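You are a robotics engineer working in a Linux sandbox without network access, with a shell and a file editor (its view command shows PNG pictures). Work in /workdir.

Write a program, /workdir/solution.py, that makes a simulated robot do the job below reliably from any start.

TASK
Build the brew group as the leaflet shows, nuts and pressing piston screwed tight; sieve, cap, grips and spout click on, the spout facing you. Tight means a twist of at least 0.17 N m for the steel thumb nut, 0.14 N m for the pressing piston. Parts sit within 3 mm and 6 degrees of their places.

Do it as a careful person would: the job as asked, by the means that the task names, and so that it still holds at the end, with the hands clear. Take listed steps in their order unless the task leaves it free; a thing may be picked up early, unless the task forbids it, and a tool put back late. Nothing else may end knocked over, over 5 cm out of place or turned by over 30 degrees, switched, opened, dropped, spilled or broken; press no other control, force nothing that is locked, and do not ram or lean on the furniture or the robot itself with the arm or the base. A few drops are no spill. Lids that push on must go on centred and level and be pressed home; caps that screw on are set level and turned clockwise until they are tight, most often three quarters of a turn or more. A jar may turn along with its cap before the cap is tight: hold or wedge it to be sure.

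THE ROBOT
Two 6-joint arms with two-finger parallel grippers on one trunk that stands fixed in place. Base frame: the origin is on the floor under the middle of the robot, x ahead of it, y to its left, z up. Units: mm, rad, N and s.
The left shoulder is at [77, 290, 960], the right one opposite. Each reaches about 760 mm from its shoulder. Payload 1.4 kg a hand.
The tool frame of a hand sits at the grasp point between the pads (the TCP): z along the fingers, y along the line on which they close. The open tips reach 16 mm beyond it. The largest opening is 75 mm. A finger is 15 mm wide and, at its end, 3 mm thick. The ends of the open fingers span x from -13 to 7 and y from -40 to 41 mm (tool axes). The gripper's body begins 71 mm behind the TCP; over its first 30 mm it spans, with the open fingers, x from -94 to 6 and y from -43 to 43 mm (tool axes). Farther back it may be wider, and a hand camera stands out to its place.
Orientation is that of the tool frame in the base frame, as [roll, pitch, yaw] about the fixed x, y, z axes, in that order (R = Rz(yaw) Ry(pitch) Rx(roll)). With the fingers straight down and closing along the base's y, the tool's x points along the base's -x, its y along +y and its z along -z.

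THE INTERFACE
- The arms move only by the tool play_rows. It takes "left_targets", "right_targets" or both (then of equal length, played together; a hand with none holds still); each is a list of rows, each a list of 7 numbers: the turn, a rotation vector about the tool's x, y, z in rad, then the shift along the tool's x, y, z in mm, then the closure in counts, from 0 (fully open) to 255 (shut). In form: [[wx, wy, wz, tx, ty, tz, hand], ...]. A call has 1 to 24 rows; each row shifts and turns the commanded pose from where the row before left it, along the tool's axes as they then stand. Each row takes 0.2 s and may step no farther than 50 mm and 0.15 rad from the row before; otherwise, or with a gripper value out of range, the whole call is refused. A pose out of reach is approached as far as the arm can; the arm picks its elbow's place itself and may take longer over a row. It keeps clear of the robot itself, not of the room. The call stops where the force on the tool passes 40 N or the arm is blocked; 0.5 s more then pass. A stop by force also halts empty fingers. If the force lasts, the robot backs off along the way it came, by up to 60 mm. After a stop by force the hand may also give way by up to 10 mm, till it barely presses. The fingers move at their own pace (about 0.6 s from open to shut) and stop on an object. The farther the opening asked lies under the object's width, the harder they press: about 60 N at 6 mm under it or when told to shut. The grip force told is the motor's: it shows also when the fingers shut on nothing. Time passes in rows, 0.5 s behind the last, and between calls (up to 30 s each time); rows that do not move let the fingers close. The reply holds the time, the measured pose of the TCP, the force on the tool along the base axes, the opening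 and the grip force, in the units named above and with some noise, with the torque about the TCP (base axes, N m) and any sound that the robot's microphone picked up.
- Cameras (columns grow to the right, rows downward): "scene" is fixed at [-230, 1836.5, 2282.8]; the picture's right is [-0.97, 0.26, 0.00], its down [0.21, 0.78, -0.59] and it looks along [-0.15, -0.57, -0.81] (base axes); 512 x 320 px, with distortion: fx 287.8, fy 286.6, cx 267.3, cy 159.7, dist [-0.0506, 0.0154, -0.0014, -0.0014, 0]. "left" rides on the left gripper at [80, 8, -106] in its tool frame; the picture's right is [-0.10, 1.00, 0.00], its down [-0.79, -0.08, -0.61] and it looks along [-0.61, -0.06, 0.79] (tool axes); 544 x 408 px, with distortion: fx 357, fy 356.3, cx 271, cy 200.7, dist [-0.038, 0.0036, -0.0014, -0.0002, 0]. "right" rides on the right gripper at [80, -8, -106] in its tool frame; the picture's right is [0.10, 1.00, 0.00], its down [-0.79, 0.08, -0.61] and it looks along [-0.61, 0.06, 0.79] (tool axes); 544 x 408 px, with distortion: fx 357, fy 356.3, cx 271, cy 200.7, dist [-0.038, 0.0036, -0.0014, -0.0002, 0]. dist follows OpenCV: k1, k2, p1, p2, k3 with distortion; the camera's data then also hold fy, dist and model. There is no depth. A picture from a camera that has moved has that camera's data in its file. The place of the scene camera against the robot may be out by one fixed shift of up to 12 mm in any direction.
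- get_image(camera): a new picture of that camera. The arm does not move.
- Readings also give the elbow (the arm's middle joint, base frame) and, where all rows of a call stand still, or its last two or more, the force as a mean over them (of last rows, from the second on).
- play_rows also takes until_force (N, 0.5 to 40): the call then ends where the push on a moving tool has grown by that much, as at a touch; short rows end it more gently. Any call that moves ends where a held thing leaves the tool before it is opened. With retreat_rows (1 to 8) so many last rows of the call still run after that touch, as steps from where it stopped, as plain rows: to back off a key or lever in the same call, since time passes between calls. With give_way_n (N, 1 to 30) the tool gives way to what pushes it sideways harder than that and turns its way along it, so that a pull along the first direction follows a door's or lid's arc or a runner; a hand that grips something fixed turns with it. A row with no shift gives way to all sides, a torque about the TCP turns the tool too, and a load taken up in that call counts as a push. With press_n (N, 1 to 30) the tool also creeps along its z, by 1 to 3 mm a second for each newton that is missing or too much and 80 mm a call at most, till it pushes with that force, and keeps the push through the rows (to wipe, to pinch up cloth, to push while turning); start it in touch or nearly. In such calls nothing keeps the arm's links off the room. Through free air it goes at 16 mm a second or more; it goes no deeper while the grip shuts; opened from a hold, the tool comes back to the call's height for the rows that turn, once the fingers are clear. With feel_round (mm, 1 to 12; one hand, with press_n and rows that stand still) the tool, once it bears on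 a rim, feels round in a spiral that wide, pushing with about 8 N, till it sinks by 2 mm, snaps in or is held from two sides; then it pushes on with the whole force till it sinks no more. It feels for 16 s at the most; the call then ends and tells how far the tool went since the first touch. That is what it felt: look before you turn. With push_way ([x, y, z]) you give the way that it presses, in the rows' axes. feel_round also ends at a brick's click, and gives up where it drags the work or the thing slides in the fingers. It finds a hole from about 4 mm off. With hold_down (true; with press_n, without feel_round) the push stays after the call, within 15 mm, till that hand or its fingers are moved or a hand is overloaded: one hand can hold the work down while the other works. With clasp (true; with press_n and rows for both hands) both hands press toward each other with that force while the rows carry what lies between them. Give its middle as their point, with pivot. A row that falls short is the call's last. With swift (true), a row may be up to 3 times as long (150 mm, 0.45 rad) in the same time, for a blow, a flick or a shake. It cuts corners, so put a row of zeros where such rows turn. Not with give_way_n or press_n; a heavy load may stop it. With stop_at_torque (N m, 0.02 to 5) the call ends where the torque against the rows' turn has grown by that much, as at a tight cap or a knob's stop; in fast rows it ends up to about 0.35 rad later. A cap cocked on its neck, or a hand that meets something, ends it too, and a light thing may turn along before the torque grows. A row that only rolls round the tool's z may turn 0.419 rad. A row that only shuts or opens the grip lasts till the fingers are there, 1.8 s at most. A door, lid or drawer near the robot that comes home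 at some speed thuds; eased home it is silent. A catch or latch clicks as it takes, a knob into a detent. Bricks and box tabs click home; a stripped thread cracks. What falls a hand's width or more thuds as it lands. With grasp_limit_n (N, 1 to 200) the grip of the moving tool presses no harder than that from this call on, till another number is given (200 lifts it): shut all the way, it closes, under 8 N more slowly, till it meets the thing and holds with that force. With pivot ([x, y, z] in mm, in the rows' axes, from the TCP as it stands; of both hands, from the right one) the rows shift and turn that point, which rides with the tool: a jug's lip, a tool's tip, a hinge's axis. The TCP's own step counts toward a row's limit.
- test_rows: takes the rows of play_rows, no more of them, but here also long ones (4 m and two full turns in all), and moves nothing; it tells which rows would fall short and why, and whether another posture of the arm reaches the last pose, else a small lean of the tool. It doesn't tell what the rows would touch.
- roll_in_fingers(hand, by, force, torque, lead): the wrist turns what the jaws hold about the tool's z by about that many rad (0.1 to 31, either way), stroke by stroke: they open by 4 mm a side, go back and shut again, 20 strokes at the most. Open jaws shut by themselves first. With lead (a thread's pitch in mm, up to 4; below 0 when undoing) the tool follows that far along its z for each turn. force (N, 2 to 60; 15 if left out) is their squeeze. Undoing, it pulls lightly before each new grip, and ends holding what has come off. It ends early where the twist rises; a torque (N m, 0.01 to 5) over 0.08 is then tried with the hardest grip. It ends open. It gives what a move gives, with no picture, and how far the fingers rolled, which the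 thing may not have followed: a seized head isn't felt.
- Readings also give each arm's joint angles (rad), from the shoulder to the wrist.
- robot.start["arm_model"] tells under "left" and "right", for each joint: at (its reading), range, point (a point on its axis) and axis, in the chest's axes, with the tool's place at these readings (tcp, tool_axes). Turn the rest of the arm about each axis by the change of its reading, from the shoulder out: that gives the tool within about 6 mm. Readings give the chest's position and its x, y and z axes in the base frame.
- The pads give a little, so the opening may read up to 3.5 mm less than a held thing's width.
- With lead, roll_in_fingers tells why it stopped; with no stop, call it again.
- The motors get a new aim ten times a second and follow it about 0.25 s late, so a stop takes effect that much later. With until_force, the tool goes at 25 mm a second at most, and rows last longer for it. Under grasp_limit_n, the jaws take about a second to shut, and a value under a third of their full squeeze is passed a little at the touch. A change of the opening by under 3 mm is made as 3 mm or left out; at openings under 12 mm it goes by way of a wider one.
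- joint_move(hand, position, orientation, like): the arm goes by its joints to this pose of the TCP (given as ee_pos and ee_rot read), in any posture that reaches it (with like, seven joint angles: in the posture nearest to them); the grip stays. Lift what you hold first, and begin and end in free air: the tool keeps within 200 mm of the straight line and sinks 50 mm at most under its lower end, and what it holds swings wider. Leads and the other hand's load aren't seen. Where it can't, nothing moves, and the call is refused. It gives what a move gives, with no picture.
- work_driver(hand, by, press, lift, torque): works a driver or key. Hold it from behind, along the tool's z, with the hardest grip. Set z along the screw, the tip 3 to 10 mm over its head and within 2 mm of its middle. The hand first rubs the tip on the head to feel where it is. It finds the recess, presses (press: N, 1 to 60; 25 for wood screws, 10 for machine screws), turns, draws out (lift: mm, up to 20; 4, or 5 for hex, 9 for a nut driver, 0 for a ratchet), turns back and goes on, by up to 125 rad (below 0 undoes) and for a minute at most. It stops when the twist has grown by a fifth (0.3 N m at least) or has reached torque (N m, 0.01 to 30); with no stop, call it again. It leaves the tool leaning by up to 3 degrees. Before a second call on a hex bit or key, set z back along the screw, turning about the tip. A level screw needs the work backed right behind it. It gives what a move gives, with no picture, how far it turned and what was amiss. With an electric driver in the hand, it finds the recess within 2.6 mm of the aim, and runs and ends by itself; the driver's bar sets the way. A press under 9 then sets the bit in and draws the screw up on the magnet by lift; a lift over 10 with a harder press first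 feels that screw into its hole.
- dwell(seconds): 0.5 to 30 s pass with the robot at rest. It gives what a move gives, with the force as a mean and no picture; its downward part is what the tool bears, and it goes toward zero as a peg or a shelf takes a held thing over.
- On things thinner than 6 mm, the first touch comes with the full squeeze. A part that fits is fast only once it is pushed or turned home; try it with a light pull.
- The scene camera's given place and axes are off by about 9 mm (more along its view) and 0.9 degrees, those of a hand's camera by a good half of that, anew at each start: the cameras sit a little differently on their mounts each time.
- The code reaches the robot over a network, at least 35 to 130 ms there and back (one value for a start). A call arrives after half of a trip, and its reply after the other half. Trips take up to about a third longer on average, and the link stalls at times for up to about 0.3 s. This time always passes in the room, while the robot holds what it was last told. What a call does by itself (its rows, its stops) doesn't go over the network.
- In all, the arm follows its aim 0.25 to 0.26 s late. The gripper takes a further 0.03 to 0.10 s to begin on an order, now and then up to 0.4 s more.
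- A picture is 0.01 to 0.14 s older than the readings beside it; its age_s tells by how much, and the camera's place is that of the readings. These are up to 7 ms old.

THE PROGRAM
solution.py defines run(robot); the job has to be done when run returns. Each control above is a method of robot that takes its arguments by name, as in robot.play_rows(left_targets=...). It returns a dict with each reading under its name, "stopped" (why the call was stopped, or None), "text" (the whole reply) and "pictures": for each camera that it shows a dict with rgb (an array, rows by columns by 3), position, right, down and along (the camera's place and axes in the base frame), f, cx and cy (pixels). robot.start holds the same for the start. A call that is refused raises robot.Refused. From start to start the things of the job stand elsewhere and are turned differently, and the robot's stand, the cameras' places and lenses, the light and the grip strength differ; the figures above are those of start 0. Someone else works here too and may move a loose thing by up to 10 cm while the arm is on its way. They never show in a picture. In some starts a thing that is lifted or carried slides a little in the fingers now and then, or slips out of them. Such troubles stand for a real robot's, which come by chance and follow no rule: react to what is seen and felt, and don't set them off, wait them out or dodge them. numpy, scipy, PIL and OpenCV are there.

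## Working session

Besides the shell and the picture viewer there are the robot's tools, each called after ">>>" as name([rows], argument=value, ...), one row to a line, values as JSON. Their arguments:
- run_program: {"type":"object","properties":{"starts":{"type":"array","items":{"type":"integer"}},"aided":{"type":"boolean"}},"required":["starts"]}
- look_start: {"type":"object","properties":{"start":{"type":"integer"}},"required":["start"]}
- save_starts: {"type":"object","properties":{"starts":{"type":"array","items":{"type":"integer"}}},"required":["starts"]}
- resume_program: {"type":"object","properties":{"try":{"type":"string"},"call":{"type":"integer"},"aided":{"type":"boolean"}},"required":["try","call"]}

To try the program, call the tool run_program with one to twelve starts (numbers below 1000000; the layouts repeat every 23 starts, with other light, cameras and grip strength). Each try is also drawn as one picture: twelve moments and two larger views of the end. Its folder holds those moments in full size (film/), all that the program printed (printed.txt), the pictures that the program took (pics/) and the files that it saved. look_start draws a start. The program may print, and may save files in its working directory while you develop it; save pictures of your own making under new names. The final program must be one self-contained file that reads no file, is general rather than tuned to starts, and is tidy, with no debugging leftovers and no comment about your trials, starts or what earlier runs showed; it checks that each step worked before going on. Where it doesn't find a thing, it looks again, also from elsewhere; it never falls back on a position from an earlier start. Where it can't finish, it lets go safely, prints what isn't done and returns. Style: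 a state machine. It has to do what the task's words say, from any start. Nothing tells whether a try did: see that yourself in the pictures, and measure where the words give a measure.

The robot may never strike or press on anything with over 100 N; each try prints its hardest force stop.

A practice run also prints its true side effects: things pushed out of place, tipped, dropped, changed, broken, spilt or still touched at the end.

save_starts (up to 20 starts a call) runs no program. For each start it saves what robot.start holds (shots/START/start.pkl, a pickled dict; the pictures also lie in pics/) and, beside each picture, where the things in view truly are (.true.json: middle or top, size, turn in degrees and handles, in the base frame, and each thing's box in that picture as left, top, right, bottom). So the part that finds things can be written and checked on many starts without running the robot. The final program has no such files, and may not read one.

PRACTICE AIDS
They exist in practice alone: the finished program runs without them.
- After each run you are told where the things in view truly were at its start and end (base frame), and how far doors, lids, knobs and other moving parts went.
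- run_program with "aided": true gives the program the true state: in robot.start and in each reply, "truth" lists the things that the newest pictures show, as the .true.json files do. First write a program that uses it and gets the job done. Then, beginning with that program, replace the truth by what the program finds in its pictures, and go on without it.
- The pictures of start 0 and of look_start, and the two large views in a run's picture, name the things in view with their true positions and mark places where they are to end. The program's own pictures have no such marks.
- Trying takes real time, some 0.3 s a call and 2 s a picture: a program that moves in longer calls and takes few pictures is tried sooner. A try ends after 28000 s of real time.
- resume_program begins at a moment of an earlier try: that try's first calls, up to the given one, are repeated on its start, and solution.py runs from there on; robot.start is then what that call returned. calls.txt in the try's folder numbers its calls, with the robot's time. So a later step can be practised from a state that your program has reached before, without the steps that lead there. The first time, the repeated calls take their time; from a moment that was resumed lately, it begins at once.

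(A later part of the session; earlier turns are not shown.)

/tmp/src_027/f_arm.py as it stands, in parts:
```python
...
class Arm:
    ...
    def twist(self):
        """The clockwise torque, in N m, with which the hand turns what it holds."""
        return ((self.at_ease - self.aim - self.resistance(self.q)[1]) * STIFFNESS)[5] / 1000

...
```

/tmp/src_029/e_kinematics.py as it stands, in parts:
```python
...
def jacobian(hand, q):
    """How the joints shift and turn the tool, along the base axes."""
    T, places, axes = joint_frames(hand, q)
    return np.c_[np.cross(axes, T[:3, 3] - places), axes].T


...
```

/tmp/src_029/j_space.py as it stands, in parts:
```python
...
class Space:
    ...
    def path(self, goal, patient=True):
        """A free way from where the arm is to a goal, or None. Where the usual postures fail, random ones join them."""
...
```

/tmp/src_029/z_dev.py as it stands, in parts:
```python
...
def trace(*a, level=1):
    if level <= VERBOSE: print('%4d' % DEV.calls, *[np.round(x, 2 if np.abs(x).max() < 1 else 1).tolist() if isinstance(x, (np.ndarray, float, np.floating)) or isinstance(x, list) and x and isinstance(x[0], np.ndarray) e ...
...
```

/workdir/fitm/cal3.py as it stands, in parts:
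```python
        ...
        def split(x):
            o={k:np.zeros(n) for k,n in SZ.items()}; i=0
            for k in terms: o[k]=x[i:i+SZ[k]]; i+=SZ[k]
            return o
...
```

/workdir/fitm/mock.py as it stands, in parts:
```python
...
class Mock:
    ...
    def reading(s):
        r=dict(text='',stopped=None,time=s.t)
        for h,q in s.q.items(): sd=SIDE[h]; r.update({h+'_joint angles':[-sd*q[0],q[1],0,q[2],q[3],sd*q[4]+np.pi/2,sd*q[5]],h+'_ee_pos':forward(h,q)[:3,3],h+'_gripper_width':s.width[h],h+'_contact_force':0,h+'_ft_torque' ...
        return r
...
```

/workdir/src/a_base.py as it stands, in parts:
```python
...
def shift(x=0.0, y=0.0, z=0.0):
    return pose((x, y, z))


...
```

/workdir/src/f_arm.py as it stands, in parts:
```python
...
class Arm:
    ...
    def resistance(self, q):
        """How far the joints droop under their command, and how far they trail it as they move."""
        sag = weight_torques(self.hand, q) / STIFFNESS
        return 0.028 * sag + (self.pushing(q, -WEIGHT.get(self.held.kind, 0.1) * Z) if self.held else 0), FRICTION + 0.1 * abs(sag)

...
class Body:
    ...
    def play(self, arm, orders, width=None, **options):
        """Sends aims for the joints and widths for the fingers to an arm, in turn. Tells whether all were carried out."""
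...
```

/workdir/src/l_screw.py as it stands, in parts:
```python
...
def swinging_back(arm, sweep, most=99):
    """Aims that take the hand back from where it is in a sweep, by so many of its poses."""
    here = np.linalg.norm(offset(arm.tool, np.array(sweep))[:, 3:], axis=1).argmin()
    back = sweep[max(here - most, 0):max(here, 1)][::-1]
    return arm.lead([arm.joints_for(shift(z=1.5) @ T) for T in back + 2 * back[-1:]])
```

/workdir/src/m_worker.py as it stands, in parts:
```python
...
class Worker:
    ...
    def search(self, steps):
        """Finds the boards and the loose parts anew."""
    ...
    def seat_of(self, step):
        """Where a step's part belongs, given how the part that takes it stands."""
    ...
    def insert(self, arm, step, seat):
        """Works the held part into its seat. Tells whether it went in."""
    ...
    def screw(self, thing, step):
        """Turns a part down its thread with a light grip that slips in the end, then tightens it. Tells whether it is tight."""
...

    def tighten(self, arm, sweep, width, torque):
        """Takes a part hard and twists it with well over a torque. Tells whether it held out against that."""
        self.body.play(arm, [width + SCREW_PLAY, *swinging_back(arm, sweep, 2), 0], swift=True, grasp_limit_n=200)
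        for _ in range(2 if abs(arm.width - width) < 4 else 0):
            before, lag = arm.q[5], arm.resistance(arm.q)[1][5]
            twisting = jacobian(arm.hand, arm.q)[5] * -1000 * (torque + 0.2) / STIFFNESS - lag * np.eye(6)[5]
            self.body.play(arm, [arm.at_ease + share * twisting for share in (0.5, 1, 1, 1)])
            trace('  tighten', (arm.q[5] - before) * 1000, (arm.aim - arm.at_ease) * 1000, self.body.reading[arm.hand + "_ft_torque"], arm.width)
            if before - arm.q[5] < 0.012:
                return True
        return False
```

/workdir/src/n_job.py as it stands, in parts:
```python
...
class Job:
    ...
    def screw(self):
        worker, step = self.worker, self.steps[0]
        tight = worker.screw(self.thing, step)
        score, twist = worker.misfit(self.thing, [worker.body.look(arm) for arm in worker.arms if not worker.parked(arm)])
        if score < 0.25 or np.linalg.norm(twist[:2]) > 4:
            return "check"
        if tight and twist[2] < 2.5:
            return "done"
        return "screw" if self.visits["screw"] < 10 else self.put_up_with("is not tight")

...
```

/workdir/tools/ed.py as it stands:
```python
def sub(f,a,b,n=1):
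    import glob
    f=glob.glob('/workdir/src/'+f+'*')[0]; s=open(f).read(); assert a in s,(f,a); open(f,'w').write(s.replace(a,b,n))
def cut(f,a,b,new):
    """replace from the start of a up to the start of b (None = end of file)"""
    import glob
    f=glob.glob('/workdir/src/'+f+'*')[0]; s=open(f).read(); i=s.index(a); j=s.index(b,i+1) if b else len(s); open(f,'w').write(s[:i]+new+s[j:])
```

```bash
cd /workdir; sed -n 278,322p src/m_worker.py; cat src/f_arm.py
```

```text
        self.body.line(arm, arm.tool @ shift(z=-LIFT), width=36)

    def haul(self, arm, pull):
        """Pulls ever harder until the hand has come most of a way. Gives the way it came."""
        start, force, moved = arm.tool, 0.7 * self.drag_force, np.zeros(3)
        for attempt in range(4):
            shares = np.r_[0, 0, np.linspace(0, 1, int(np.linalg.norm(pull - moved) / 5) + 2), np.ones(4)]
            efforts = np.r_[0.33, 0.67, np.ones(len(shares) - 4), 0.5, 0]
            path = [arm.joints_for(pose(moved + share * (pull - moved)) @ start) for share in shares]
            forces = np.outer(efforts, force * unit(pull - moved) + 10 * Z)
            self.body.play(arm, [aim + arm.pushing(q, push) for aim, q, push in zip(arm.lead(path), path, forces)])
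            moved = (arm.tool - start)[:3, 3] * [1, 1, 0]
            left = (pull - moved) @ unit(pull)
            force = self.drag_force = np.clip(force + 0.12 * left + (left > 0.6 * np.linalg.norm(pull)), 1, 16)
            trace('  haul', arm.hand, pull, moved, force)
            if left < 2 + 0.15 * np.linalg.norm(pull):
                break
        return moved

    # -- taking and putting down

    def last_look(self, arm, thing):
        """A part's likeness from just over it, and how far off the arm reckons it. The things round it tell the height."""
        shot, tool = self.body.look(arm), Link(arm.tool, sigmas(1.0, 0.05))
        near = [other for other in self.bench.things + self.bench.boards
                if other is not thing and np.linalg.norm(other.middle - thing.middle) < 150 + other.solid.radius]
        spreads = np.outer([3] + [1] * len(near), sigmas((0.5, 0.5, 0.05), (0.02, 0.02, 0.3)))
        items = [Shown(one.solid, [Link(pose(one.middle), spread), Link(pose(-one.middle) @ one.T)])
                 for one, spread in zip([thing, *near], spreads)]
        view = shot.view(items, tool)
        fit([view], (10, 9, 7, 5, 4, 3, 2, 1.5), 160)
        trace_views([view], items[0])
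        seen = arm.tool @ inv(tool.T) @ chained(items[0].links)
        return likeness(thing.kind, shot, view, items[0])[0], apply(seen, thing.solid.middle) - thing.middle

    def take(self, thing, move):
        """Picks a part up. Tells whether it was there."""
        arm, body = move.arm, self.body
        self.park(body.other(arm))
        self.travel(arm, arm.joints_for(shift(z=LIFT) @ move.pick), move.opening)
        score, miss = self.last_look(arm, thing)
        trace('  take', thing.kind, arm.hand, score, miss)
        if score < 0.25 or np.linalg.norm(miss) > 8:
            return False
        tool = pose(miss) @ move.pick
# ---------------------------------------------------------------- one arm: where it truly is, and how to command it

STIFFNESS = np.array([80, 80, 80, 10, 10, 10]) * 1000.0  # N mm for each rad
FRICTION = np.array([5, 9, 7.5, 9, 9.2, 10.5]) / 1000  # how far a moving joint trails its command without a load
BACKLASH = np.array([3.1, 1.5, 0.2, 0.35, 1.6, 0.8]) / 1000
FLEX = np.array([0, 0.3, 0.7, 11.0, 15.0, 0]) / 1e6  # bend that the motors do not see, rad for each N mm
# An arm's errors: six joint offsets, the shift of its foot and the tilt of its foot.
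ERROR_MEAN = np.array([0, 0.022, 0, 0, 0, 0, 0, 0, 1.2, 0, -0.017])
ERROR_SPREAD = np.array([0.01, 0.012, 0.015, 0.06, 0.03, 0.05, 4, 4, 5, 0.005, 0.01])
HAND_SET = shift(z=-0.7) @ turn(Y, -0.0042)  # how the hand truly sits on the wrist
MID_REACH = np.array([0, 0.8, 1.3, 1.04, 0, 0])


def weight_torques(hand, q):
    T, places, axes = joint_frames(hand, q)
    points = np.array([places[1:3].mean(0), places[2:4].mean(0), places[3], places[4], apply(T, [-40, 0, -100])])
    borne = np.array([[14], [10], [4.5], [4], [7]]) * np.tri(5, 6, 1)
    return (borne * (np.cross(points[:, None] - places, -Z) * axes).sum(2)).sum(0)


def weight_bend(hand, q):
    """How much more than in mid-reach the arm's own weight bends its joints."""
    return FLEX * (weight_torques(hand, q) - [0, 9500, 5500, 400, 0, 0])


def foot(hand, errors):
    """Where an arm's foot stands, given that the arm was set up to read true in mid-reach."""
    tilt = pose(R=rot([*errors[9:11], 0]))
    read, true = forward(hand, [MID_REACH, MID_REACH + errors[:6]])[:, :3, 3]
    return pose(read - apply(tilt, true) + errors[6:9]) @ tilt


class Arm:
    def __init__(self, hand, reading):
        self.hand, self.mount, self.tint = hand, nominal_mount(hand), np.zeros(2)
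        self.q = read_joints(hand, reading)
        self.aim, self.slack, self.bias = self.q.copy(), np.zeros(6), np.zeros(6)
        self.width, self.closure = reading[hand + "_gripper_width"], 0
        self.held, self.in_hand = None, None
        self.calibrate(ERROR_MEAN)

    def calibrate(self, errors):
        self.errors, self.foot = errors, foot(self.hand, errors)

    def resistance(self, q):
        """How far the joints droop under their command, and how far they trail it as they move."""
        sag = weight_torques(self.hand, q) / STIFFNESS
        return 0.028 * sag + (self.pushing(q, -WEIGHT.get(self.held.kind, 0.1) * Z) if self.held else 0), FRICTION + 0.1 * abs(sag)

    @property
    def at_ease(self):
        """The aim that keeps the arm where it is, with no force."""
        return self.q - self.resistance(self.q)[0]

    def note(self, reading, aims):
        """Takes in a reading after the joints were sent along the aims."""
        q, moved = self.q, self.q + self.slack
        for aim in aims:
            droop, friction = self.resistance(aim)
            q = q.clip(aim + droop - friction, aim + droop + friction)
            moved = moved.clip(q - BACKLASH, q + BACKLASH)
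            self.aim, self.slack = aim, moved - q
        self.q, self.width = read_joints(self.hand, reading), reading[self.hand + "_gripper_width"]

    @property
    def bent(self):
        """The joint angles with their play and bend."""
        return self.q + self.slack + weight_bend(self.hand, self.q)

    @property
    def tool(self):
        return self.true_pose(self.bent)

    def true_pose(self, bent):
        return self.foot @ forward(self.hand, bent + self.errors[:6]) @ HAND_SET

    def pose_at(self, q):
        return self.true_pose(q + weight_bend(self.hand, q))

    def rough_joints(self, T):
        return inverse(self.hand, inv(self.foot) @ T @ inv(HAND_SET)) - self.errors[:6]

    def joints_for(self, T):
        q = self.rough_joints(T)
        return q - weight_bend(self.hand, q)

    def lead(self, path):
        """Aims that lie far enough ahead of a path for the joints to follow it against their friction and play."""
        aims, q, side = [], self.q + self.slack, ((self.aim - self.at_ease) / FRICTION).clip(-1, 1) / 2
        for target in path:
            moves, (droop, friction) = abs(target - q) > 0.0003, self.resistance(target)
            side, q = np.where(moves, np.sign(target - q), side), np.where(moves, target, q)
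            aims.append(target + side * (friction + BACKLASH) - droop)
        return aims

    def driving(self, joints, steps):
        """Aims that take some joints through steps from where they are, while friction holds the others."""
        aims = np.tile(self.at_ease, (len(steps), 1))
        aims[:, joints] = np.array(self.lead(self.q + self.slack + steps))[:, joints]
        return aims

    def trimming(self, steps):
        """Aims that bring the joints a small step further, always from the same side."""
        swings = np.outer([2.2, 2.2, -0.8, -0.8], self.resistance(self.q)[1])
        return self.at_ease + steps + self.slack - BACKLASH + self.bias + swings

    def pushing(self, q, force, point=None):
        """What to add to an aim so that the tool pushes with a force at a point."""
        J = jacobian(self.hand, q)
        torque = np.zeros(3) if point is None else np.cross(point - self.pose_at(q)[:3, 3], force)
        return J.T @ np.r_[force, torque] / STIFFNESS

    def rows(self, aims, closures):
        poses = forward(self.hand, np.array([self.aim, *aims]))
        return [[*step[3:], *step[:3], closure] for step, closure in zip(offset(poses[:-1], poses[1:]).tolist(), closures)]

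    def shapes(self, width=None):
        """The gripper's solids with their poses in the tool frame."""
        half = (self.width if width is None else width) / 2
        return [(FINGERS[self.hand, s], shift(y=s * half)) for s in (1, -1)] + [(PALM, np.eye(4)), (CAMERA_ARM, np.eye(4))]

    def balls(self, q):
        """Centres and radii of balls that cover the upper arm, the forearm, the wrist and the hand."""
        T, places, _ = joint_frames(self.hand, q + self.errors[:6])
        centres = np.r_[np.linspace(places[1], places[2], 5), np.linspace(places[2], places[3], 7)[1:], places[4:5],
                        apply(T, HAND_BALLS[:, :3])]
        return apply(self.foot, centres), np.r_[np.full(5, 60.0), np.full(5, 45.0), 55, 62, HAND_BALLS[:, 3]]


class Levers:
    """How three joints steer a point of the tool: some drive it along an axis, the others trim it sideways."""

    def __init__(self, arm, point, axis):
        J = jacobian(arm.hand, arm.q + arm.errors[:6])
        self.J = J = J[:3] + np.cross(J[3:].T, arm.tool[:3, :3] @ point).T

        def worth(joints):
            return abs(unit(J[:, joints[0]]) @ axis * np.linalg.det(unit(J[:, joints].T))) * (0.6 if 2 in joints else 1)

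        drive, *trims = max([1, 3, 4], [1, 2, 4], [3, 1, 4], [2, 1, 4], key=worth)
        self.drives, self.trims = ([drive], trims) if axis[2] > 0.5 else ([3, 4], [1])
        self.rate = self.steps(axis, self.drives)
        self.rate /= axis @ J @ self.rate

    def steps(self, way, joints=None):
        """The turns of the joints that best move the point along a way."""
        steps, joints = np.zeros(6), joints or self.drives + self.trims
        steps[joints] = np.linalg.pinv(self.J[:, joints]) @ way
        return steps

    def aside(self, way):
        """How far the driving joints alone would miss the end of a way."""
        return np.linalg.norm(way - self.J @ self.steps(way, self.drives))


def closure_for(width):
    return int(round(255 * (1 - np.clip(width, 0, WIDEST) / WIDEST)))


def stepped(hand, waypoints, length=40.0, angle=0.13):
    """The straight joint path through the waypoints, cut into steps no longer than given; the first is left out."""
    path = []
    for a, b in zip(waypoints, waypoints[1:]):
        poses = forward(hand, np.linspace(a, b, 9))
        far = np.linalg.norm(np.diff(poses[:, :3, 3], axis=0), axis=1).max() / length
        wide = np.linalg.norm(rotvec(poses[:-1, :3, :3].transpose(0, 2, 1) @ poses[1:, :3, :3]), axis=1).max() / angle
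        path += list(np.linspace(a, b, int(8 * max(far, wide)) + 2)[1:])
    return path


class Body:
    """The robot's two arms, and the calls that move them."""

    def __init__(self, robot):
        self.robot, self.reading = robot, robot.start
        self.arms = {hand: Arm(hand, robot.start) for hand in HANDS}
        self.snapped = False

    def other(self, arm):
        return self.arms[OTHER[arm.hand]]

    def rest(self, arm):
        """Makes the arm's command its present pose."""
        aim = arm.at_ease.clip(*JOINT_RANGE)
        T = forward(arm.hand, aim)
        with contextlib.suppress(self.robot.Refused):
            self.reading = self.robot.joint_move(hand=arm.hand, position=T[:3, 3].tolist(),
                                                 orientation=Rotation.from_matrix(T[:3, :3]).as_euler("xyz").tolist())
        arm.note(self.reading, [aim])

    def take_in(self, arm, reading, aims):
        trace_motion(arm, reading, aims)
        self.reading = reading
        for sound in re.findall(r"\b(snap|click|pop)\b", reading["text"]):
            self.snapped = sound != "pop"
        arm.note(reading, aims)
        self.other(arm).note(reading, [])
        trace_call(arm, reading)

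    def play(self, arm, orders, width=None, **options):
        """Sends aims for the joints and widths for the fingers to an arm, in turn. Tells whether all were carried out."""
        pace, rows, done = 3 if options.get("swift") else 1, [], True
        for order in orders if width is None else [width, *orders]:
            path = [rows[-1][0] if rows else arm.aim]
            if np.ndim(order):
                path = stepped(arm.hand, path + [order.clip(*JOINT_RANGE)], 49 * pace, 0.147 * pace)
            else:
                arm.closure = closure_for(order)
            rows += [(aim, arm.closure) for aim in path]
        while rows and done:
            (aims, closures), rows = zip(*rows[:24]), rows[24:]
            self.take_in(arm, self.robot.play_rows(**{arm.hand + "_targets": arm.rows(aims, closures)}, **options), aims)
            done = not self.reading["stopped"] and "out of reach" not in self.reading["text"]
        if not done:
            self.rest(arm)
        if arm.held and arm.width < 2.5:
            lost, arm.held = arm.held, None
            lost.T = arm.tool @ arm.in_hand
            raise Trouble("the %s slipped from the fingers" % lost.kind)
        return done

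    def follow(self, arm, waypoints, length=40.0, width=None):
        """Moves along straight joint paths and eases into the last waypoint."""
        path = stepped(arm.hand, [arm.q + arm.slack, *waypoints], length, 0.125)
        arm.bias = arm.bias.clip(-0.005, 0.005) if length > 20 else arm.bias
        before = path[-2] if len(path) > 1 else arm.q + arm.slack
        return self.play(arm, arm.lead(path[:-1] + [0.2 * before + 0.8 * path[-1], path[-1], path[-1]]), width)

    def line(self, arm, target, length=15.0, width=None):
        """Moves the tool in a straight line."""
        start = arm.tool
        twist = offset(start, target)
        count = int(np.linalg.norm(twist[:3]) / (0.95 * length)) + 1
        return self.follow(arm, [arm.joints_for(nudge(start, twist * k / count)) for k in range(1, count + 1)], length, width)

    def correct(self, arm, target):
        """Takes out most of a small error with all joints."""
        miss, ahead = arm.joints_for(target) - arm.q - arm.slack, arm.aim - arm.at_ease
        _, friction = arm.resistance(arm.q)
        lag = np.where(np.sign(miss) * ahead > 0.5 * friction, np.minimum(abs(ahead), 1.2 * friction), 0.85 * friction + BACKLASH)
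        self.play(arm, [arm.at_ease + (abs(miss) > 0.0015) * (miss + np.sign(miss) * lag)])

    def settle(self, arm, target, point, axis=Z, within=0.5, short=(-1.0, 1.0), tries=8, span=15.0):
        """Brings a point of the tool over its target, short of it along an axis by so much. Gives the error left.

        The joints land a little off at random, so a few are trimmed again and again while friction holds the rest.
        A wrong roll counts as much as it shifts what lies a span away from the point.
        """
        trims = []
        for attempt in range(tries + 1):
            levers, miss = Levers(arm, point, axis), apply(target, point) - apply(arm.tool, point)
            roll = -offset(arm.tool, target)[5]
            rolling = roll * np.eye(6)[5] * (span * abs(roll) > 0.6 * within)
            steps = rolling + levers.steps(miss - levers.J @ rolling)
            arm.bias[trims] = (arm.bias + 0.6 * steps - 0.3 * steps.clip(-0.005, 0.005))[trims].clip(-0.025, 0.025)
            ahead, error, hover = -miss @ axis, np.hypot(levers.aside(miss), span * roll), min(np.mean(short), 5.5)
            level, true = short[0] - 0.15 * attempt < ahead < short[1] + 0.15 * attempt, error < within * (1 + 0.15 * attempt)
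            trace('     settle', error, ahead, levers.drives, steps * 1000)
            tilted = np.linalg.norm(offset(arm.tool, target)[3:5]) > 2.5 * DEG and attempt in (0, 1, 4)
            if attempt == tries or level and true and not tilted:
                return error
            if (error > 5 or tilted) and ahead > -2:
                trims = []
                if attempt:
                    self.rest(arm)
                self.correct(arm, pose(max(hover, 2) * levers.J @ levers.rate) @ target)
                continue
            heights = np.interp(range(6), (1, 4), (5.5, hover))
            aims = arm.driving([] if level else levers.drives, steps + np.outer(heights, levers.rate))
            trims = [] if true else levers.trims + [5] * bool(rolling[5])
            aims[2:, trims] = arm.trimming(steps)[:, trims]
            self.play(arm, aims[2 * level:])

    def advance(self, arm, target, point, axis, depth):
        """Drives a point of the tool through its target, so deep against an axis, while friction holds the trimmed joints."""
        levers, miss = Levers(arm, point, axis), apply(target, point) - apply(arm.tool, point)
        steps = levers.steps(miss) + np.outer(np.interp(range(6), (0, 4), (min(-miss @ axis - 1, 3), -depth)), levers.rate)
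        eased = arm.at_ease + steps[-1] * np.isin(range(6), levers.drives)
        self.play(arm, [*arm.driving(levers.drives, steps), eased])

    def push(self, arm, point, axis, force, stir=0.0):
        """Pushes with a point of the tool against an axis, ever harder up to a force, while a sideways force goes round."""
        levers = Levers(arm, point, axis)
        rates = levers.steps(-axis) * np.linalg.norm(levers.J, axis=0)
        lag = np.sign(rates) * (abs(rates) > 0.25) * arm.resistance(arm.q)[1]
        efforts = np.r_[np.linspace(0.2, 0.4, 10 if stir else 1), 0.45, 0.6, 0.8, np.ones(7 if stir else 3), 0.7, 0.4, 0.15, 0]
        angles = np.arange(len(efforts)) * 0.9
        stirs = stir * np.interp(angles, (0, 9, 17, 20), (0.5, 1, 1.2, 0))
        forces = np.c_[stirs * np.cos(angles), stirs * np.sin(angles), -force * efforts] @ swing(Z, axis).T
        self.play(arm, [arm.at_ease + lag + arm.pushing(arm.q, force, apply(arm.tool, point)) for force in forces])

    def look(self, arm):
        return Shot(Picture(self.robot.get_image(camera=arm.hand)["pictures"][arm.hand]), arm)

    def grip(self, arm, width, force=200):
        """Opens the fingers to a width, or with a width of zero shuts them with a force."""
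        return self.play(arm, [], width, grasp_limit_n=force)
```

```bash
cd /workdir; cat src/z_dev.py; cat tools/devrun.py; cat tools/build.py; cat src/l_screw.py src/c3_steps.py
```

```text
# development hooks (stripped by the build)
import pickle, sys, time, os, json, traceback
VERBOSE = 1
np.set_printoptions(legacy='1.25')
class DEV: limit = 1500; calls = 0; truth = []; pics = 0; stop = None; time = 0; seen = collections.Counter(); most = 4; skip = True; peek = False; cant = False
def trace(*a, level=1):
    if level <= VERBOSE: print('%4d' % DEV.calls, *[np.round(x, 2 if np.abs(x).max() < 1 else 1).tolist() if isinstance(x, (np.ndarray, float, np.floating)) or isinstance(x, list) and x and isinstance(x[0], np.ndarray) else x for x in a], flush=True)
def trace_call(arm, r):
    extra = [l for l in r['text'].split('\n') if l and not l.startswith(('left_', 'right_', 'time', 'chest', 'left joints', 'right joints'))]
    if extra or r['stopped']: trace('   !', arm.hand, r['time'], r['stopped'], str(extra)[:330])
def trace_motion(arm, r, aims):
    with open('motion.pkl', 'ab') as f: pickle.dump((DEV.calls, arm.hand, arm.q, arm.aim, np.array(aims), read_joints(arm.hand, r), bool(arm.held), [x.name for x in traceback.extract_stack()[-7:-2]], r[arm.hand + '_contact_force'], r[arm.hand + '_ft_torque'], r[arm.hand + '_gripper_width']), f)
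def true_of(kind, middle):
    c = [t for t in DEV.truth if KIND.get(t['name'], t['name']) == kind]
    if not c: return 'no truth'
    t = min(c, key=lambda t: np.linalg.norm(middle - t['centre'])); return f"off {(middle - t['centre']).round(1).tolist()} true yaw {t['yaw']} tilt {t['tilt']}"
def true_in(base, thing):
    b = [t for t in DEV.truth if t['name'] == 'brew group base'][0]; c = [t for t in DEV.truth if KIND.get(t['name'], t['name']) == thing.kind]
    if not c: return 'no truth'
    t = min(c, key=lambda t: np.linalg.norm(thing.middle - t['centre']))
    return f"mine {apply(inv(base.T), thing.middle).round(1).tolist()} true {apply(inv(standing(*b['centre'][:2], 740, b['yaw'] * DEG)), t['centre']).round(1).tolist()} tilt {t['tilt']} z {t['foot_top_z']}"
def trace_thing(kind, score, T, shots=()):
    if T is None: return trace('  found', kind, 'NONE')
    th = Thing(kind, T); trace('  found', kind, score, th.middle.round(), 'yaw', round(yaw_of(T) / DEG), 'lean', round(lean_of(kind, T) / DEG), true_of(kind, th.middle))
    if shots: it = th.shown(); trace_views([s.view([it]) for s in shots], it)
def trace_views(views, item):
    try: sheet([overlay(v, crop=item, pad=45, size=420, text=str(DEV.calls)) for v in views], len(views), 'v%04d.jpg' % DEV.calls)
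    except Exception as e: trace('no overlay', e)
def trace_move(m, direct):
    DEV.cant = m is None
    trace('  plan', 'NONE' if m is None else f"{'seat' if direct else 'bench'} {m.cost:.1f} {m.arm.hand} pick{angle_between(m.pick[:3,2],-Z)/DEG:.0f} put{angle_between((m.goal@m.grasp.T)[:3,2],-Z)/DEG:.0f} w{m.grasp.width:.0f}+{m.opening-m.grasp.width:.0f} {m.goal[:3,3].round()}")
class Halt(BaseException): pass
def trace_state(job):
    if job.state == 'choose' and hasattr(job, 'after_survey'): job.steps = job.after_survey; del job.after_survey
    b = job.worker.body; robot, reading = b.robot, b.reading; b.robot = None; b.reading = {k: v for k, v in reading.items() if k != 'pictures'}
    blob = pickle.dumps(job); b.robot = robot
    import zlib; open('ck%04d.pkl' % DEV.calls, 'wb').write(zlib.compress(blob, 1))
    DEV.seen[job.state, len(job.steps)] += 1
    if DEV.skip and job.state == 'choose' and job.visits['insert'] >= 5: trace('SKIP'); job.done()
    if DEV.skip and DEV.cant:
        DEV.cant = False; trace('SKIP')
        if job.steps[0].kind == 'head plate': raise Halt()
        job.state = job.done()
    if DEV.stop and DEV.stop(job) or DEV.seen[job.state, len(job.steps)] > (12 if job.state in ('place_base', 'screw', 'clear_way') else 4 if job.state == 'recover' else 3 if job.state == 'search' else 8): raise Halt()
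class Counted:
    def __init__(self, robot): self._r = robot
    def __getattr__(self, name):
        f = getattr(self._r, name)
        if not callable(f) or name == 'Refused': return f
        def call(**kw):
            if time.time() - DEV.t0 > DEV.limit: raise Halt()
            r = f(**kw); DEV.calls += 1; DEV.time = r.get('time', DEV.time)
            if name == 'get_image':
                DEV.pics += 1; new = r.get('truth') or []
                for t in new:
                    old = [o for o in DEV.truth if o['name'] == t['name'] and not any(o is n for n in new)]
                    twin = t['name'] in ('long spring', 'side frame', 'steel thumb nut', 'release grip')
                    DEV.truth = [o for o in DEV.truth if not (any(o is x for x in old) and (not twin or np.linalg.norm(np.subtract(o['centre'], t['centre'])) < 25))] + [t]
            return r
        return call
def dev_run(robot, stop=None, hook=None, steps=None):
    sys.stdout = open('out.txt', 'w', buffering=1); DEV.t0 = time.time(); DEV.stop = stop
    import types, zlib; m = sys.modules.setdefault(Job.__module__, types.ModuleType('x'))
    for k, v in list(globals().items()):
        if isinstance(v, type) and not hasattr(m, k): setattr(m, k, v)
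    Thing.__getstate__ = lambda s: {k: v for k, v in s.__dict__.items() if k != 'solid'}
    Thing.__setstate__ = lambda s, d: s.__dict__.update(d, solid=SOLIDS[d['kind']])
    if robot.start.get('time', 1) > 0:
        run, call = open('/workdir/resume.txt').read().split(); DEV.calls = int(call)
        job = pickle.loads(zlib.decompress(open('/workdir/runs/%s/ck%04d.pkl' % (run, DEV.calls), 'rb').read())); job.worker.body.robot = Counted(robot)
        for a in job.worker.arms: a.__dict__.setdefault('bias', np.zeros(6))
        job.worker.built = {t: min((s for s in STEPS if s.kind == o.kind), key=lambda s: np.abs(s.seat - o.seat).sum()) for t, o in job.worker.built.items()}
        if steps: job.steps = steps(int(os.getcwd().split('start')[-1]))
        job.steps = [min((s for s in STEPS if s.kind == o.kind), key=lambda s: np.abs(s.seat - o.seat).sum()) for o in job.steps]
    else:
        job = Job(Counted(robot))
        if steps: job.after_survey = steps(int(os.getcwd().split('start')[-1]))
    try: (hook or Job.run)(job)
    except Halt: pass
    except Exception: traceback.print_exc(file=sys.stdout)
import os
os.environ['OMP_NUM_THREADS']='1'; os.environ['OPENBLAS_NUM_THREADS']='1'
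exec(open('/workdir/tools/dev.py').read())
cv2.setNumThreads(1)
"""Concatenates src/ into one file and strips the development hooks. usage: build.py [out]"""
import ast, glob, re, sys
src = ''.join(open(f).read() for f in sorted(glob.glob('/workdir/src/*.py')) if 'z_dev' not in f)
lines = src.split('\n'); drop = set()
def is_dev(n):
    return any(isinstance(x, ast.Name) and (re.fullmatch(r'trace(_\w+)?', x.id) or x.id == 'DEV') for x in ast.walk(n))
for n in ast.walk(ast.parse(src)):
    if isinstance(n, ast.Expr) and is_dev(n) or isinstance(n, ast.If) and is_dev(n.test):
        drop |= set(range(n.lineno - 1, n.end_lineno))
out = '\n'.join(l for k, l in enumerate(lines) if k not in drop).rstrip() + '\n\n\ndef run(robot):\n    Job(robot).run()\n'
out = re.sub(r'error = ((?:self\.)?body\.settle\()', r'\1', out)
assert not re.search(r'\btrace[_(]|\bDEV\b|true_in|true_of|open\(', out), re.findall(r'.*(?:\btrace[_(]|\bDEV\b|true_in|true_of|open\().*', out)
ast.parse(out)
open(sys.argv[1] if len(sys.argv) > 1 else '/workdir/solution.py', 'w').write(out); print(len(out.split('\n')), 'lines')
# ---------------------------------------------------------------- working on parts that are in place

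SCREW_PLAY = 12.0  # how much wider than the part the fingers are as they swing back
SCREW_TIPS = {"thumb nut": 8.5, "pressing piston": 47.0}  # how high over its seat the fingertips stay


def handiest(arms, bench, thing, choices, width, costs):
    """Of several rows of tool poses at a built part, the one that an arm takes most easily and with most room; and that arm."""
    best = np.inf, None, None
    for arm in arms:
        space = Space(arm, bench, thing)
        for tools, cost in zip(choices, costs + strain(arm, choices, [24 * Z]).max(1)):
            if cost < best[0] and (gap := min(tightness(space, tool, 24 * Z, width) for tool in tools)) > 3:
                best = min(best, (cost + 0.3 * max(8 - gap, 0), tools, arm), key=first)
    if best[2] is None:
        raise Trouble("no hand gets at the " + thing.kind)
    return best[1:]


def widest_sweep(arms, bench, thing, seat):
    """The arm and the tool poses, in clockwise order, for the longest strokes that can screw a part down."""
    best, tips = (0, None, None), np.r_[thing.T[:2, 3], max(seat[2, 3], thing.T[2, 3] - 5) + SCREW_TIPS[thing.kind]]
    for arm, pitch in itertools.product(arms, (0, 6, 12, 20)):
        space, run = Space(arm, bench, thing), []
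        for heading in range(150, -151, -15):
            tool = hand_pose(tips, heading * DEG, pitch * DEG) @ shift(1, 0, -TIP - 0.1 * pitch)
            postures = arm.rough_joints(np.array([tool, shift(z=24) @ tool]))
            free = leeway(postures[0]) > 0.1 and leeway(postures[1], 0.48) > 0.03
            run = run + [tool] if free and space.clearance(postures[0], HOLDS[thing.kind][0][2] + SCREW_PLAY) > 1 else []
            if len(run) > 2:
                travel = np.ptp(arm.rough_joints(np.array(run[-10:]))[:, :5], axis=0).sum()
                best = max(best, (len(run[-10:]) - pitch / 8 - travel, arm, run[-10:]), key=first)
    trace('  sweep', best[0], best[1] and best[1].hand, best[2] and len(best[2]), best[2] and angle_between(best[2][0][:3, 2], -Z) / DEG)
    return best[1:]


def turning(arm, sweep, weight):
    """Aims that take the hand through a sweep while it bears down with a weight."""
    path = [arm.joints_for(T) for T in sweep + 2 * sweep[-1:]]
    weights = np.r_[weight / 2, np.full(len(sweep) - 1, weight), 0, 0]
    return [aim + arm.pushing(q, -weight * Z) for aim, q, weight in zip(arm.lead(path), path, weights)]


def swinging_back(arm, sweep, most=99):
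    """Aims that take the hand back from where it is in a sweep, by so many of its poses."""
    here = np.linalg.norm(offset(arm.tool, np.array(sweep))[:, 3:], axis=1).argmin()
    back = sweep[max(here - most, 0):max(here, 1)][::-1]
    return arm.lead([arm.joints_for(shift(z=1.5) @ T) for T in back + 2 * back[-1:]])


# ---------------------------------------------------------------- the leaflet's steps

class Step:
    """A part, its seat on the base, how deep it goes in, and how it is made fast.

    The fuss tells how much a tilted hand hinders the fitting. Some parts are still proud of their seats when let go.
    """

    def __init__(self, kind, seat, depth, fuss=1.0, press=0, proud=0.0, torque=0.0):
        self.kind, self.seat, self.depth, self.fuss = kind, seat, depth, fuss
        self.press, self.proud, self.torque = press, proud, torque
        self.askew = (1.2 if kind in ("cylinder", "side frame", "head plate") else 2.5) * DEG


STEPS = [
    Step("ejector piston", shift(z=15), 24.3),
    Step("locking pin", pose(PIN_HOLE + 30.2 * Y) @ turn(X, np.pi / 2), 29.5),
    Step("piston ring", shift(z=48.9), 11.1, fuss=3, proud=8.5),
    Step("sieve", shift(z=55.5), 4.5, press=22),
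    Step("cylinder", shift(z=41), 98),
    *[Step("spring", shift(s * ROD_X, 0, 61), 78) for s in (1, -1)],
    *[Step("side frame", shift(s * FRAME_X, 0, 14.9), 22.2, fuss=2) for s in (1, -1)],
    Step("head plate", shift(z=120.8), 18.2),
    *[Step("thumb nut", shift(s * ROD_X, 0, 127.2), 11.8, fuss=3, proud=7.5, torque=0.17) for s in (-1, 1)],
    Step("pressing piston", shift(z=105.2), 24, fuss=3, proud=5, torque=0.14),
    Step("plunger", shift(z=145.2), 19.6, fuss=0.5),
    Step("cap", shift(z=165.2), 10, fuss=2, press=22),
    Step("spout", shift(z=180.1), 8.9, fuss=2, press=22),
    *[Step("grip", shift(s * TAB_X, 0, 127.2), 7.5, fuss=3, press=22) for s in (-1, 1)],
]
HOSTS = {"piston ring": "ejector piston", "sieve": "ejector piston", "pressing piston": "head plate",
         "plunger": "pressing piston", "cap": "plunger", "spout": "cap", "grip": "head plate"}
LIFT = 45.0  # how far the hand comes straight down on a part, and lifts it
LET_GO = 3.5  # how far each finger opens to let go at a seat
```

```bash
cd /workdir; grep -hE "tighten|stroke|== screw|misfit (thumb|pressing)" runs/029_start36/out.txt | cut -c1-220 | head -70
```

```text
 711   misfit thumb nut 0.58 [-0.3, 0.1, 6.6, -0.1, -0.1, 0.2] mine [-40.3, 0.1, 141.2] true [-40.0, -0.3, 142.0] tilt 0 z [875.0, 890.0]
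 711 == screw thumb nut cpu 217 wall 3179 pics 137 t 1574 rss 301
 716   stroke True off [-1.1, 0.8, 2.6, -0.3, 0.0, -0.4] 22.7 [-0.07, -0.09, 0.03]
 719   stroke True off [0.6, 1.0, -0.7, -0.6, 0.1, -0.5] 22.8 [-0.08, -0.06, 0.04]
 722   stroke True off [-0.4, 1.1, -0.7, -0.4, 0.2, -0.4] 22.8 [-0.08, -0.11, 0.05]
 725   stroke True off [0.3, 1.1, -0.5, -0.4, 0.1, -0.5] 22.8 [-0.02, -0.12, 0.03]
 728   stroke True off [-0.2, 0.9, -1.3, -0.7, 0.2, -0.5] 22.8 [-0.02, -0.12, 0.05]
 731   stroke True off [0.5, 1.2, -0.8, -0.4, 0.3, -0.5] 22.8 [-0.06, -0.05, 0.05]
 734   stroke True off [-0.5, 1.2, -1.1, -0.5, 0.1, -0.4] 22.8 [-0.06, -0.1, 0.07]
 737   stroke True off [-0.1, 1.2, -1.1, -0.4, 0.1, -0.5] 22.8 [-0.05, -0.13, 0.03]
 740   tighten -23.0 [-0.4, 1.9, -2.1, -0.1, 2.8, -24.4] [0.03, -0.48, 0.07] 23.6
 741   tighten -22.1 [-0.1, 0.8, -1.6, 0.2, 0.6, -25.4] [-0.04, -0.41, 0.01] 23.6
 744   misfit thumb nut 0.53 [-0.4, 0.2, 3.5, -0.1, -0.6, -0.2] mine [-40.5, 0.2, 138.2] true [-40.0, -0.3, 138.0] tilt 0 z [871.0, 886.0]
 744 == screw thumb nut cpu 218 wall 3404 pics 138 t 1664 rss 301
 748   stroke True off [0.1, 0.6, 2.2, -0.2, 0.5, -0.4] 22.8 [-0.07, -0.09, 0.03]
 751   stroke True off [0.29, 0.52, -0.68, -0.48, 0.25, -0.53] 22.7 [-0.07, -0.12, 0.08]
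 754   stroke True off [0.16, 0.76, -0.47, -0.38, 0.18, -0.38] 22.7 [0.05, -0.05, 0.05]
 757   stroke True off [0.35, 0.78, 0.08, -0.32, 0.22, -0.46] 22.8 [-0.05, -0.18, 0.06]
 760   stroke True off [0.43, 0.66, -0.05, -0.39, 0.29, -0.26] 22.8 [0.01, -0.03, 0.07]
 763   stroke True off [0.44, 0.59, 0.02, -0.42, 0.28, -0.55] 22.7 [-0.07, -0.13, 0.0]
 766   stroke True off [0.64, 0.46, -0.52, -0.47, 0.27, -0.8] 22.7 [-0.04, -0.09, 0.1]
 769   stroke True off [4.4, 0.4, 3.5, 0.1, 0.8, -1.2] 24.2 [0.01, 0.08, 0.19]
 772   tighten -10.1 [-0.7, 1.2, -1.7, 0.9, 2.8, -37.3] [0.09, -0.27, 0.22] 23.3
 775   misfit thumb nut 0.5 [-0.8, 0.8, 1.4, 0.1, -0.3, -0.3] mine [-40.8, 0.8, 136.0] true [-40.0, -0.3, 135.0] tilt 0 z [868.0, 883.0]
 800   misfit thumb nut 0.57 [0.3, 0.3, 6.9, 0.3, -0.3, -0.1] mine [40.3, 0.2, 141.6] true [40.0, 0.3, 142.0] tilt 0 z [875.0, 890.0]
 800 == screw thumb nut cpu 225 wall 3756 pics 146 t 1798 rss 301
 806   stroke True off [2.0, 0.4, 0.5, -0.2, 0.7, -0.7] 22.7 [0.15, -0.02, 0.02]
 809   stroke True off [3.1, 0.6, -0.7, -0.4, 0.7, -0.8] 22.7 [0.1, -0.11, 0.06]
 812   stroke True off [3.0, 0.4, 0.2, -0.2, 0.7, -0.8] 22.7 [0.13, -0.08, 0.04]
 815   stroke True off [3.5, 0.4, -0.4, -0.3, 0.7, -0.7] 22.8 [0.12, -0.06, 0.0]
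 818   stroke True off [2.9, 0.4, 0.6, -0.2, 0.5, -0.8] 22.8 [0.11, -0.02, 0.04]
 821   stroke True off [3.4, 0.3, 0.3, -0.2, 0.7, -0.9] 22.7 [0.11, -0.05, 0.06]
 824   stroke True off [3.4, 0.6, 0.3, -0.1, 0.6, -0.9] 22.7 [0.11, -0.08, 0.07]
 827   stroke True off [3.4, 0.5, -0.1, -0.4, 0.7, -0.8] 22.7 [0.08, -0.06, 0.08]
 830   tighten -19.0 [-0.7, 1.3, -0.1, -1.6, -1.8, -28.4] [0.25, 0.01, 0.08] 23.6
 831   tighten -23.0 [-1.4, 0.3, -1.0, -1.2, -1.7, -24.5] [0.41, 0.0, 0.06] 23.6
 834   misfit thumb nut 0.52 [0.1, 0.1, 5.0, 1.9, 0.4, -0.4] mine [40.2, -0.2, 139.6] true [40.0, 0.3, 138.0] tilt 0 z [871.0, 886.0]
 834 == screw thumb nut cpu 227 wall 4002 pics 147 t 1889 rss 301
 838   stroke True off [-0.3, 0.9, 1.1, -0.5, 0.2, -0.4] 22.8 [0.14, -0.06, 0.04]
 841   stroke True off [2.2, 0.8, 0.7, -0.2, 0.5, -0.7] 22.7 [0.15, -0.04, 0.06]
 844   stroke True off [1.7, 0.4, 0.3, -0.3, 0.4, -0.7] 22.7 [0.13, -0.05, 0.04]
 847   stroke True off [1.3, 0.6, 1.0, -0.3, 0.4, -0.7] 22.7 [0.17, -0.09, 0.07]
 850   stroke True off [1.8, 0.6, 0.2, -0.2, 0.6, -0.7] 22.7 [0.17, -0.07, 0.06]
 853   stroke True off [2.2, 0.7, -0.7, -0.2, 0.6, -0.9] 22.8 [0.12, -0.04, 0.08]
 856   stroke True off [2.0, 0.6, -0.7, -0.3, 0.4, -0.9] 22.7 [0.1, -0.09, 0.1]
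 860   stroke False off [21.3, 2.6, -1.8, -0.4, 4.1, -1.1] 0.0 [0.03, 0.03, -0.02]
 863   tighten -7.0 [-0.6, 1.5, -0.5, -0.3, -1.7, -40.5] [0.1, -0.01, 0.23] 23.8
 866   misfit thumb nut 0.52 [0.1, 0.0, 1.8, 2.8, 1.4, -0.3] mine [40.2, -0.3, 136.4] true [40.0, 0.3, 135.0] tilt 0 z [868.0, 883.0]
 900   misfit pressing piston 0.64 [0.2, 0.1, 2.8, 0.4, -0.1, 0.0] mine [-0.2, -0.2, 137.5] true [-1.0, 0.0, 138.0] tilt 0 z [848.0, 908.0]
 900 == screw pressing piston cpu 245 wall 4440 pics 157 t 2048 rss 301
 905   stroke True off [-0.2, 1.2, -0.0, -0.6, 0.2, -0.2] 27.4 [-0.09, -0.02, 0.06]
 908   stroke True off [-0.3, 1.4, -0.4, -0.5, 0.1, -0.4] 26.8 [-0.07, -0.1, 0.06]
 911   stroke True off [0.8, 1.1, -0.6, -0.6, 0.3, -0.7] 27.4 [0.0, -0.12, 0.04]
 914   stroke True off [0.8, 1.0, -0.2, -0.6, 0.3, -0.5] 26.8 [-0.07, -0.09, 0.04]
 917   stroke True off [-0.4, 1.3, 2.2, -0.4, -0.0, -1.4] 27.2 [0.0, -0.03, 0.23]
 920   tighten -7.0 [-1.1, 2.4, -3.4, 2.4, 2.5, -37.4] [-0.04, -0.16, 0.24] 26.6
 923   misfit pressing piston 0.65 [-0.17, -0.11, 0.85, -0.02, -0.91, 0.47] mine [-0.9, -0.2, 135.7] true [-1.0, 0.0, 135.0] tilt 0 z [845.0, 905.0]
```

```bash
cd /workdir; python3 - <<'E'
import sys; sys.path.insert(0,'tools')
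from ed import *
cut('m_worker','    def tighten(self, arm, sweep, width, torque):',None,'') if False else None
s=open('src/m_worker.py').read()
i=s.index('    def tighten(self, arm, sweep, width, torque):')
s=s[:i]+'''    def tighten(self, arm, sweep, width, torque):
        """Takes a part hard and twists it with more than a torque, then with about twice that. Tells whether it held out."""
        self.body.play(arm, [width + SCREW_PLAY, *swinging_back(arm, sweep, 2), 0], swift=True, grasp_limit_n=200)
        return abs(arm.width - width) < 4 and all(any(self.resists(arm, torque + more) for _ in range(2)) for more in (0.2, 0.35))

    def resists(self, arm, torque):
        """Twists what the fingers hold clockwise; some of the torque is lost in the arm. Tells whether it hardly gave way."""
        before, lag = arm.q[5], arm.resistance(arm.q)[1][5]
        twisting = jacobian(arm.hand, arm.q)[5] * -1000 * torque / STIFFNESS - lag * np.eye(6)[5]
        self.body.play(arm, [arm.at_ease + share * twisting for share in (0.5, 1, 1, 1)])
        trace('  tighten', (arm.q[5] - before) * 1000, (arm.aim - arm.at_ease) * 1000, self.body.reading[arm.hand + "_ft_torque"], arm.width)
        return before - arm.q[5] < 0.012


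'''
open('src/m_worker.py','w').write(s)
sub('n_job','''        tight = worker.screw(self.thing, step)
''','''        tight = worker.screw(self.thing, step)
        if tight:
            self.thing.T = worker.seat_of(step) @ shift(z=1)
''')
sub('n_job','if tight and twist[2] < 2.5:','if tight and twist[2] < 3.2:')
E
sed -i "s/    b = \[t for t in DEV.truth if t\['name'\] == 'brew group base'\]\[0\]; c =/    if not DEV.truth: return ''\n&/" src/z_dev.py; grep -n -A3 "def true_in" src/z_dev.py | cut -c1-120
head -5 runs/029_start36/calls.txt | cut -c1-300
python3 - <<'E'
import re,collections
for r in ('029_start36','029_start42','029_start39'):
    L=[l for l in open('/workdir/runs/%s/out.txt'%r) if ' == ' in l]
    rec=[(int(l.split()[0]),l.split()[2],float(re.search(r'cpu (\d+)',l)[1]),float(re.search(r'wall (\d+)',l)[1]),float(re.search(r' t (\d+)',l)[1])) for l in L]
    d=collections.defaultdict(lambda:[0,0,0,0])
    for a,b in zip(rec,rec[1:]):
        for k,j in enumerate((0,2,3,4)): d[a[1]][k]+=b[j]-a[j]
    print(r,{k:[int(x) for x in v] for k,v in d.items() if v[0]})
E
```

```text
17:def true_in(base, thing):
18-    if not DEV.truth: return ''
19-    b = [t for t in DEV.truth if t['name'] == 'brew group base'][0]; c = [t for t in DEV.truth if KIND.get(t['name'],
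20-    if not c: return 'no truth'
1 0.8 s joint_move
2 2.2 s play_rows
3 3.1 s joint_move
4 6.1 s play_rows
5 9.0 s play_rows
029_start36 {'survey': [70, 97, 429, 170], 'clear_way': [22, 8, 114, 78], 'place_base': [90, 18, 394, 225], 'fetch': [285, 66, 1032, 689], 'present': [114, 36, 539, 216], 'insert': [306, 11, 1686, 663], 'release': [39, 3, 172, 63], 'check': [55, 31, 144, 34], 'tamp': [32, 1, 108, 72], 'screw': [153, 8, 1193, 408]}
029_start42 {'survey': [71, 130, 523, 170], 'clear_way': [32, 5, 152, 99], 'place_base': [98, 17, 415, 245], 'fetch': [261, 65, 931, 627], 'present': [131, 45, 563, 225], 'insert': [402, 12, 1989, 868], 'release': [39, 7, 155, 65], 'check': [36, 21, 82, 0], 'tamp': [9, 0, 29, 16], 'screw': [178, 11, 1200, 451]}
029_start39 {'survey': [68, 63, 399, 164], 'clear_way': [16, 3, 75, 54], 'place_base': [59, 12, 260, 147], 'fetch': [237, 37, 843, 561], 'present': [108, 39, 525, 208], 'insert': [294, 10, 1515, 608], 'release': [40, 4, 177, 67], 'check': [60, 32, 180, 46], 'tamp': [43, 1, 131, 78], 'regrip': [3, 0, 11, 6], 'screw': [158, 9, 1160, 409]}
```

```bash
cd /workdir; tail -18 src/m_worker.py; grep -n -A12 "def screw" src/n_job.py; ls runs | tail -3; cat tools/tab.py | head -30
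```

```text
                break
        self.let_go(arm, width + SCREW_PLAY, 20)
        return tight

    def tighten(self, arm, sweep, width, torque):
        """Takes a part hard and twists it with more than a torque, then with about twice that. Tells whether it held out."""
        self.body.play(arm, [width + SCREW_PLAY, *swinging_back(arm, sweep, 2), 0], swift=True, grasp_limit_n=200)
        return abs(arm.width - width) < 4 and all(any(self.resists(arm, torque + more) for _ in range(2)) for more in (0.2, 0.35))

    def resists(self, arm, torque):
        """Twists what the fingers hold clockwise; some of the torque is lost in the arm. Tells whether it hardly gave way."""
        before, lag = arm.q[5], arm.resistance(arm.q)[1][5]
        twisting = jacobian(arm.hand, arm.q)[5] * -1000 * torque / STIFFNESS - lag * np.eye(6)[5]
        self.body.play(arm, [arm.at_ease + share * twisting for share in (0.5, 1, 1, 1)])
        trace('  tighten', (arm.q[5] - before) * 1000, (arm.aim - arm.at_ease) * 1000, self.body.reading[arm.hand + "_ft_torque"], arm.width)
        return before - arm.q[5] < 0.012


181:    def screw(self):
182-        worker, step = self.worker, self.steps[0]
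183-        tight = worker.screw(self.thing, step)
184-        if tight:
185-            self.thing.T = worker.seat_of(step) @ shift(z=1)
186-        score, twist = worker.misfit(self.thing, [worker.body.look(arm) for arm in worker.arms if not worker.parked(arm)])
187-        if score < 0.25 or np.linalg.norm(twist[:2]) > 4:
188-            return "check"
189-        if tight and twist[2] < 3.2:
190-            return "done"
191-        return "screw" if self.visits["screw"] < 10 else self.put_up_with("is not tight")
192-
193-    def put_up_with(self, fault):
029_start36
029_start39
029_start42
import json,glob,collections
rows=collections.defaultdict(list)
for s in range(23):
    seen={}
    for f in glob.glob(f'shots/{s}/pics/*.true.json'):
        for t in json.load(open(f))['things']:
            seen[(t['name'],tuple(t['centre']))]=t
    for t in seen.values():
        rows[t['name']].append((s,t))
for n,l in rows.items():
    print(n, set(tuple(t['size']) for s,t in l), set(k for s,t in l for k in t))
    print('  '+'; '.join(f"{s}:{[int(v) for v in t['centre']]} y{int(t['yaw'])} t{t['tilt']}".replace(', ',',') for s,t in l))
```

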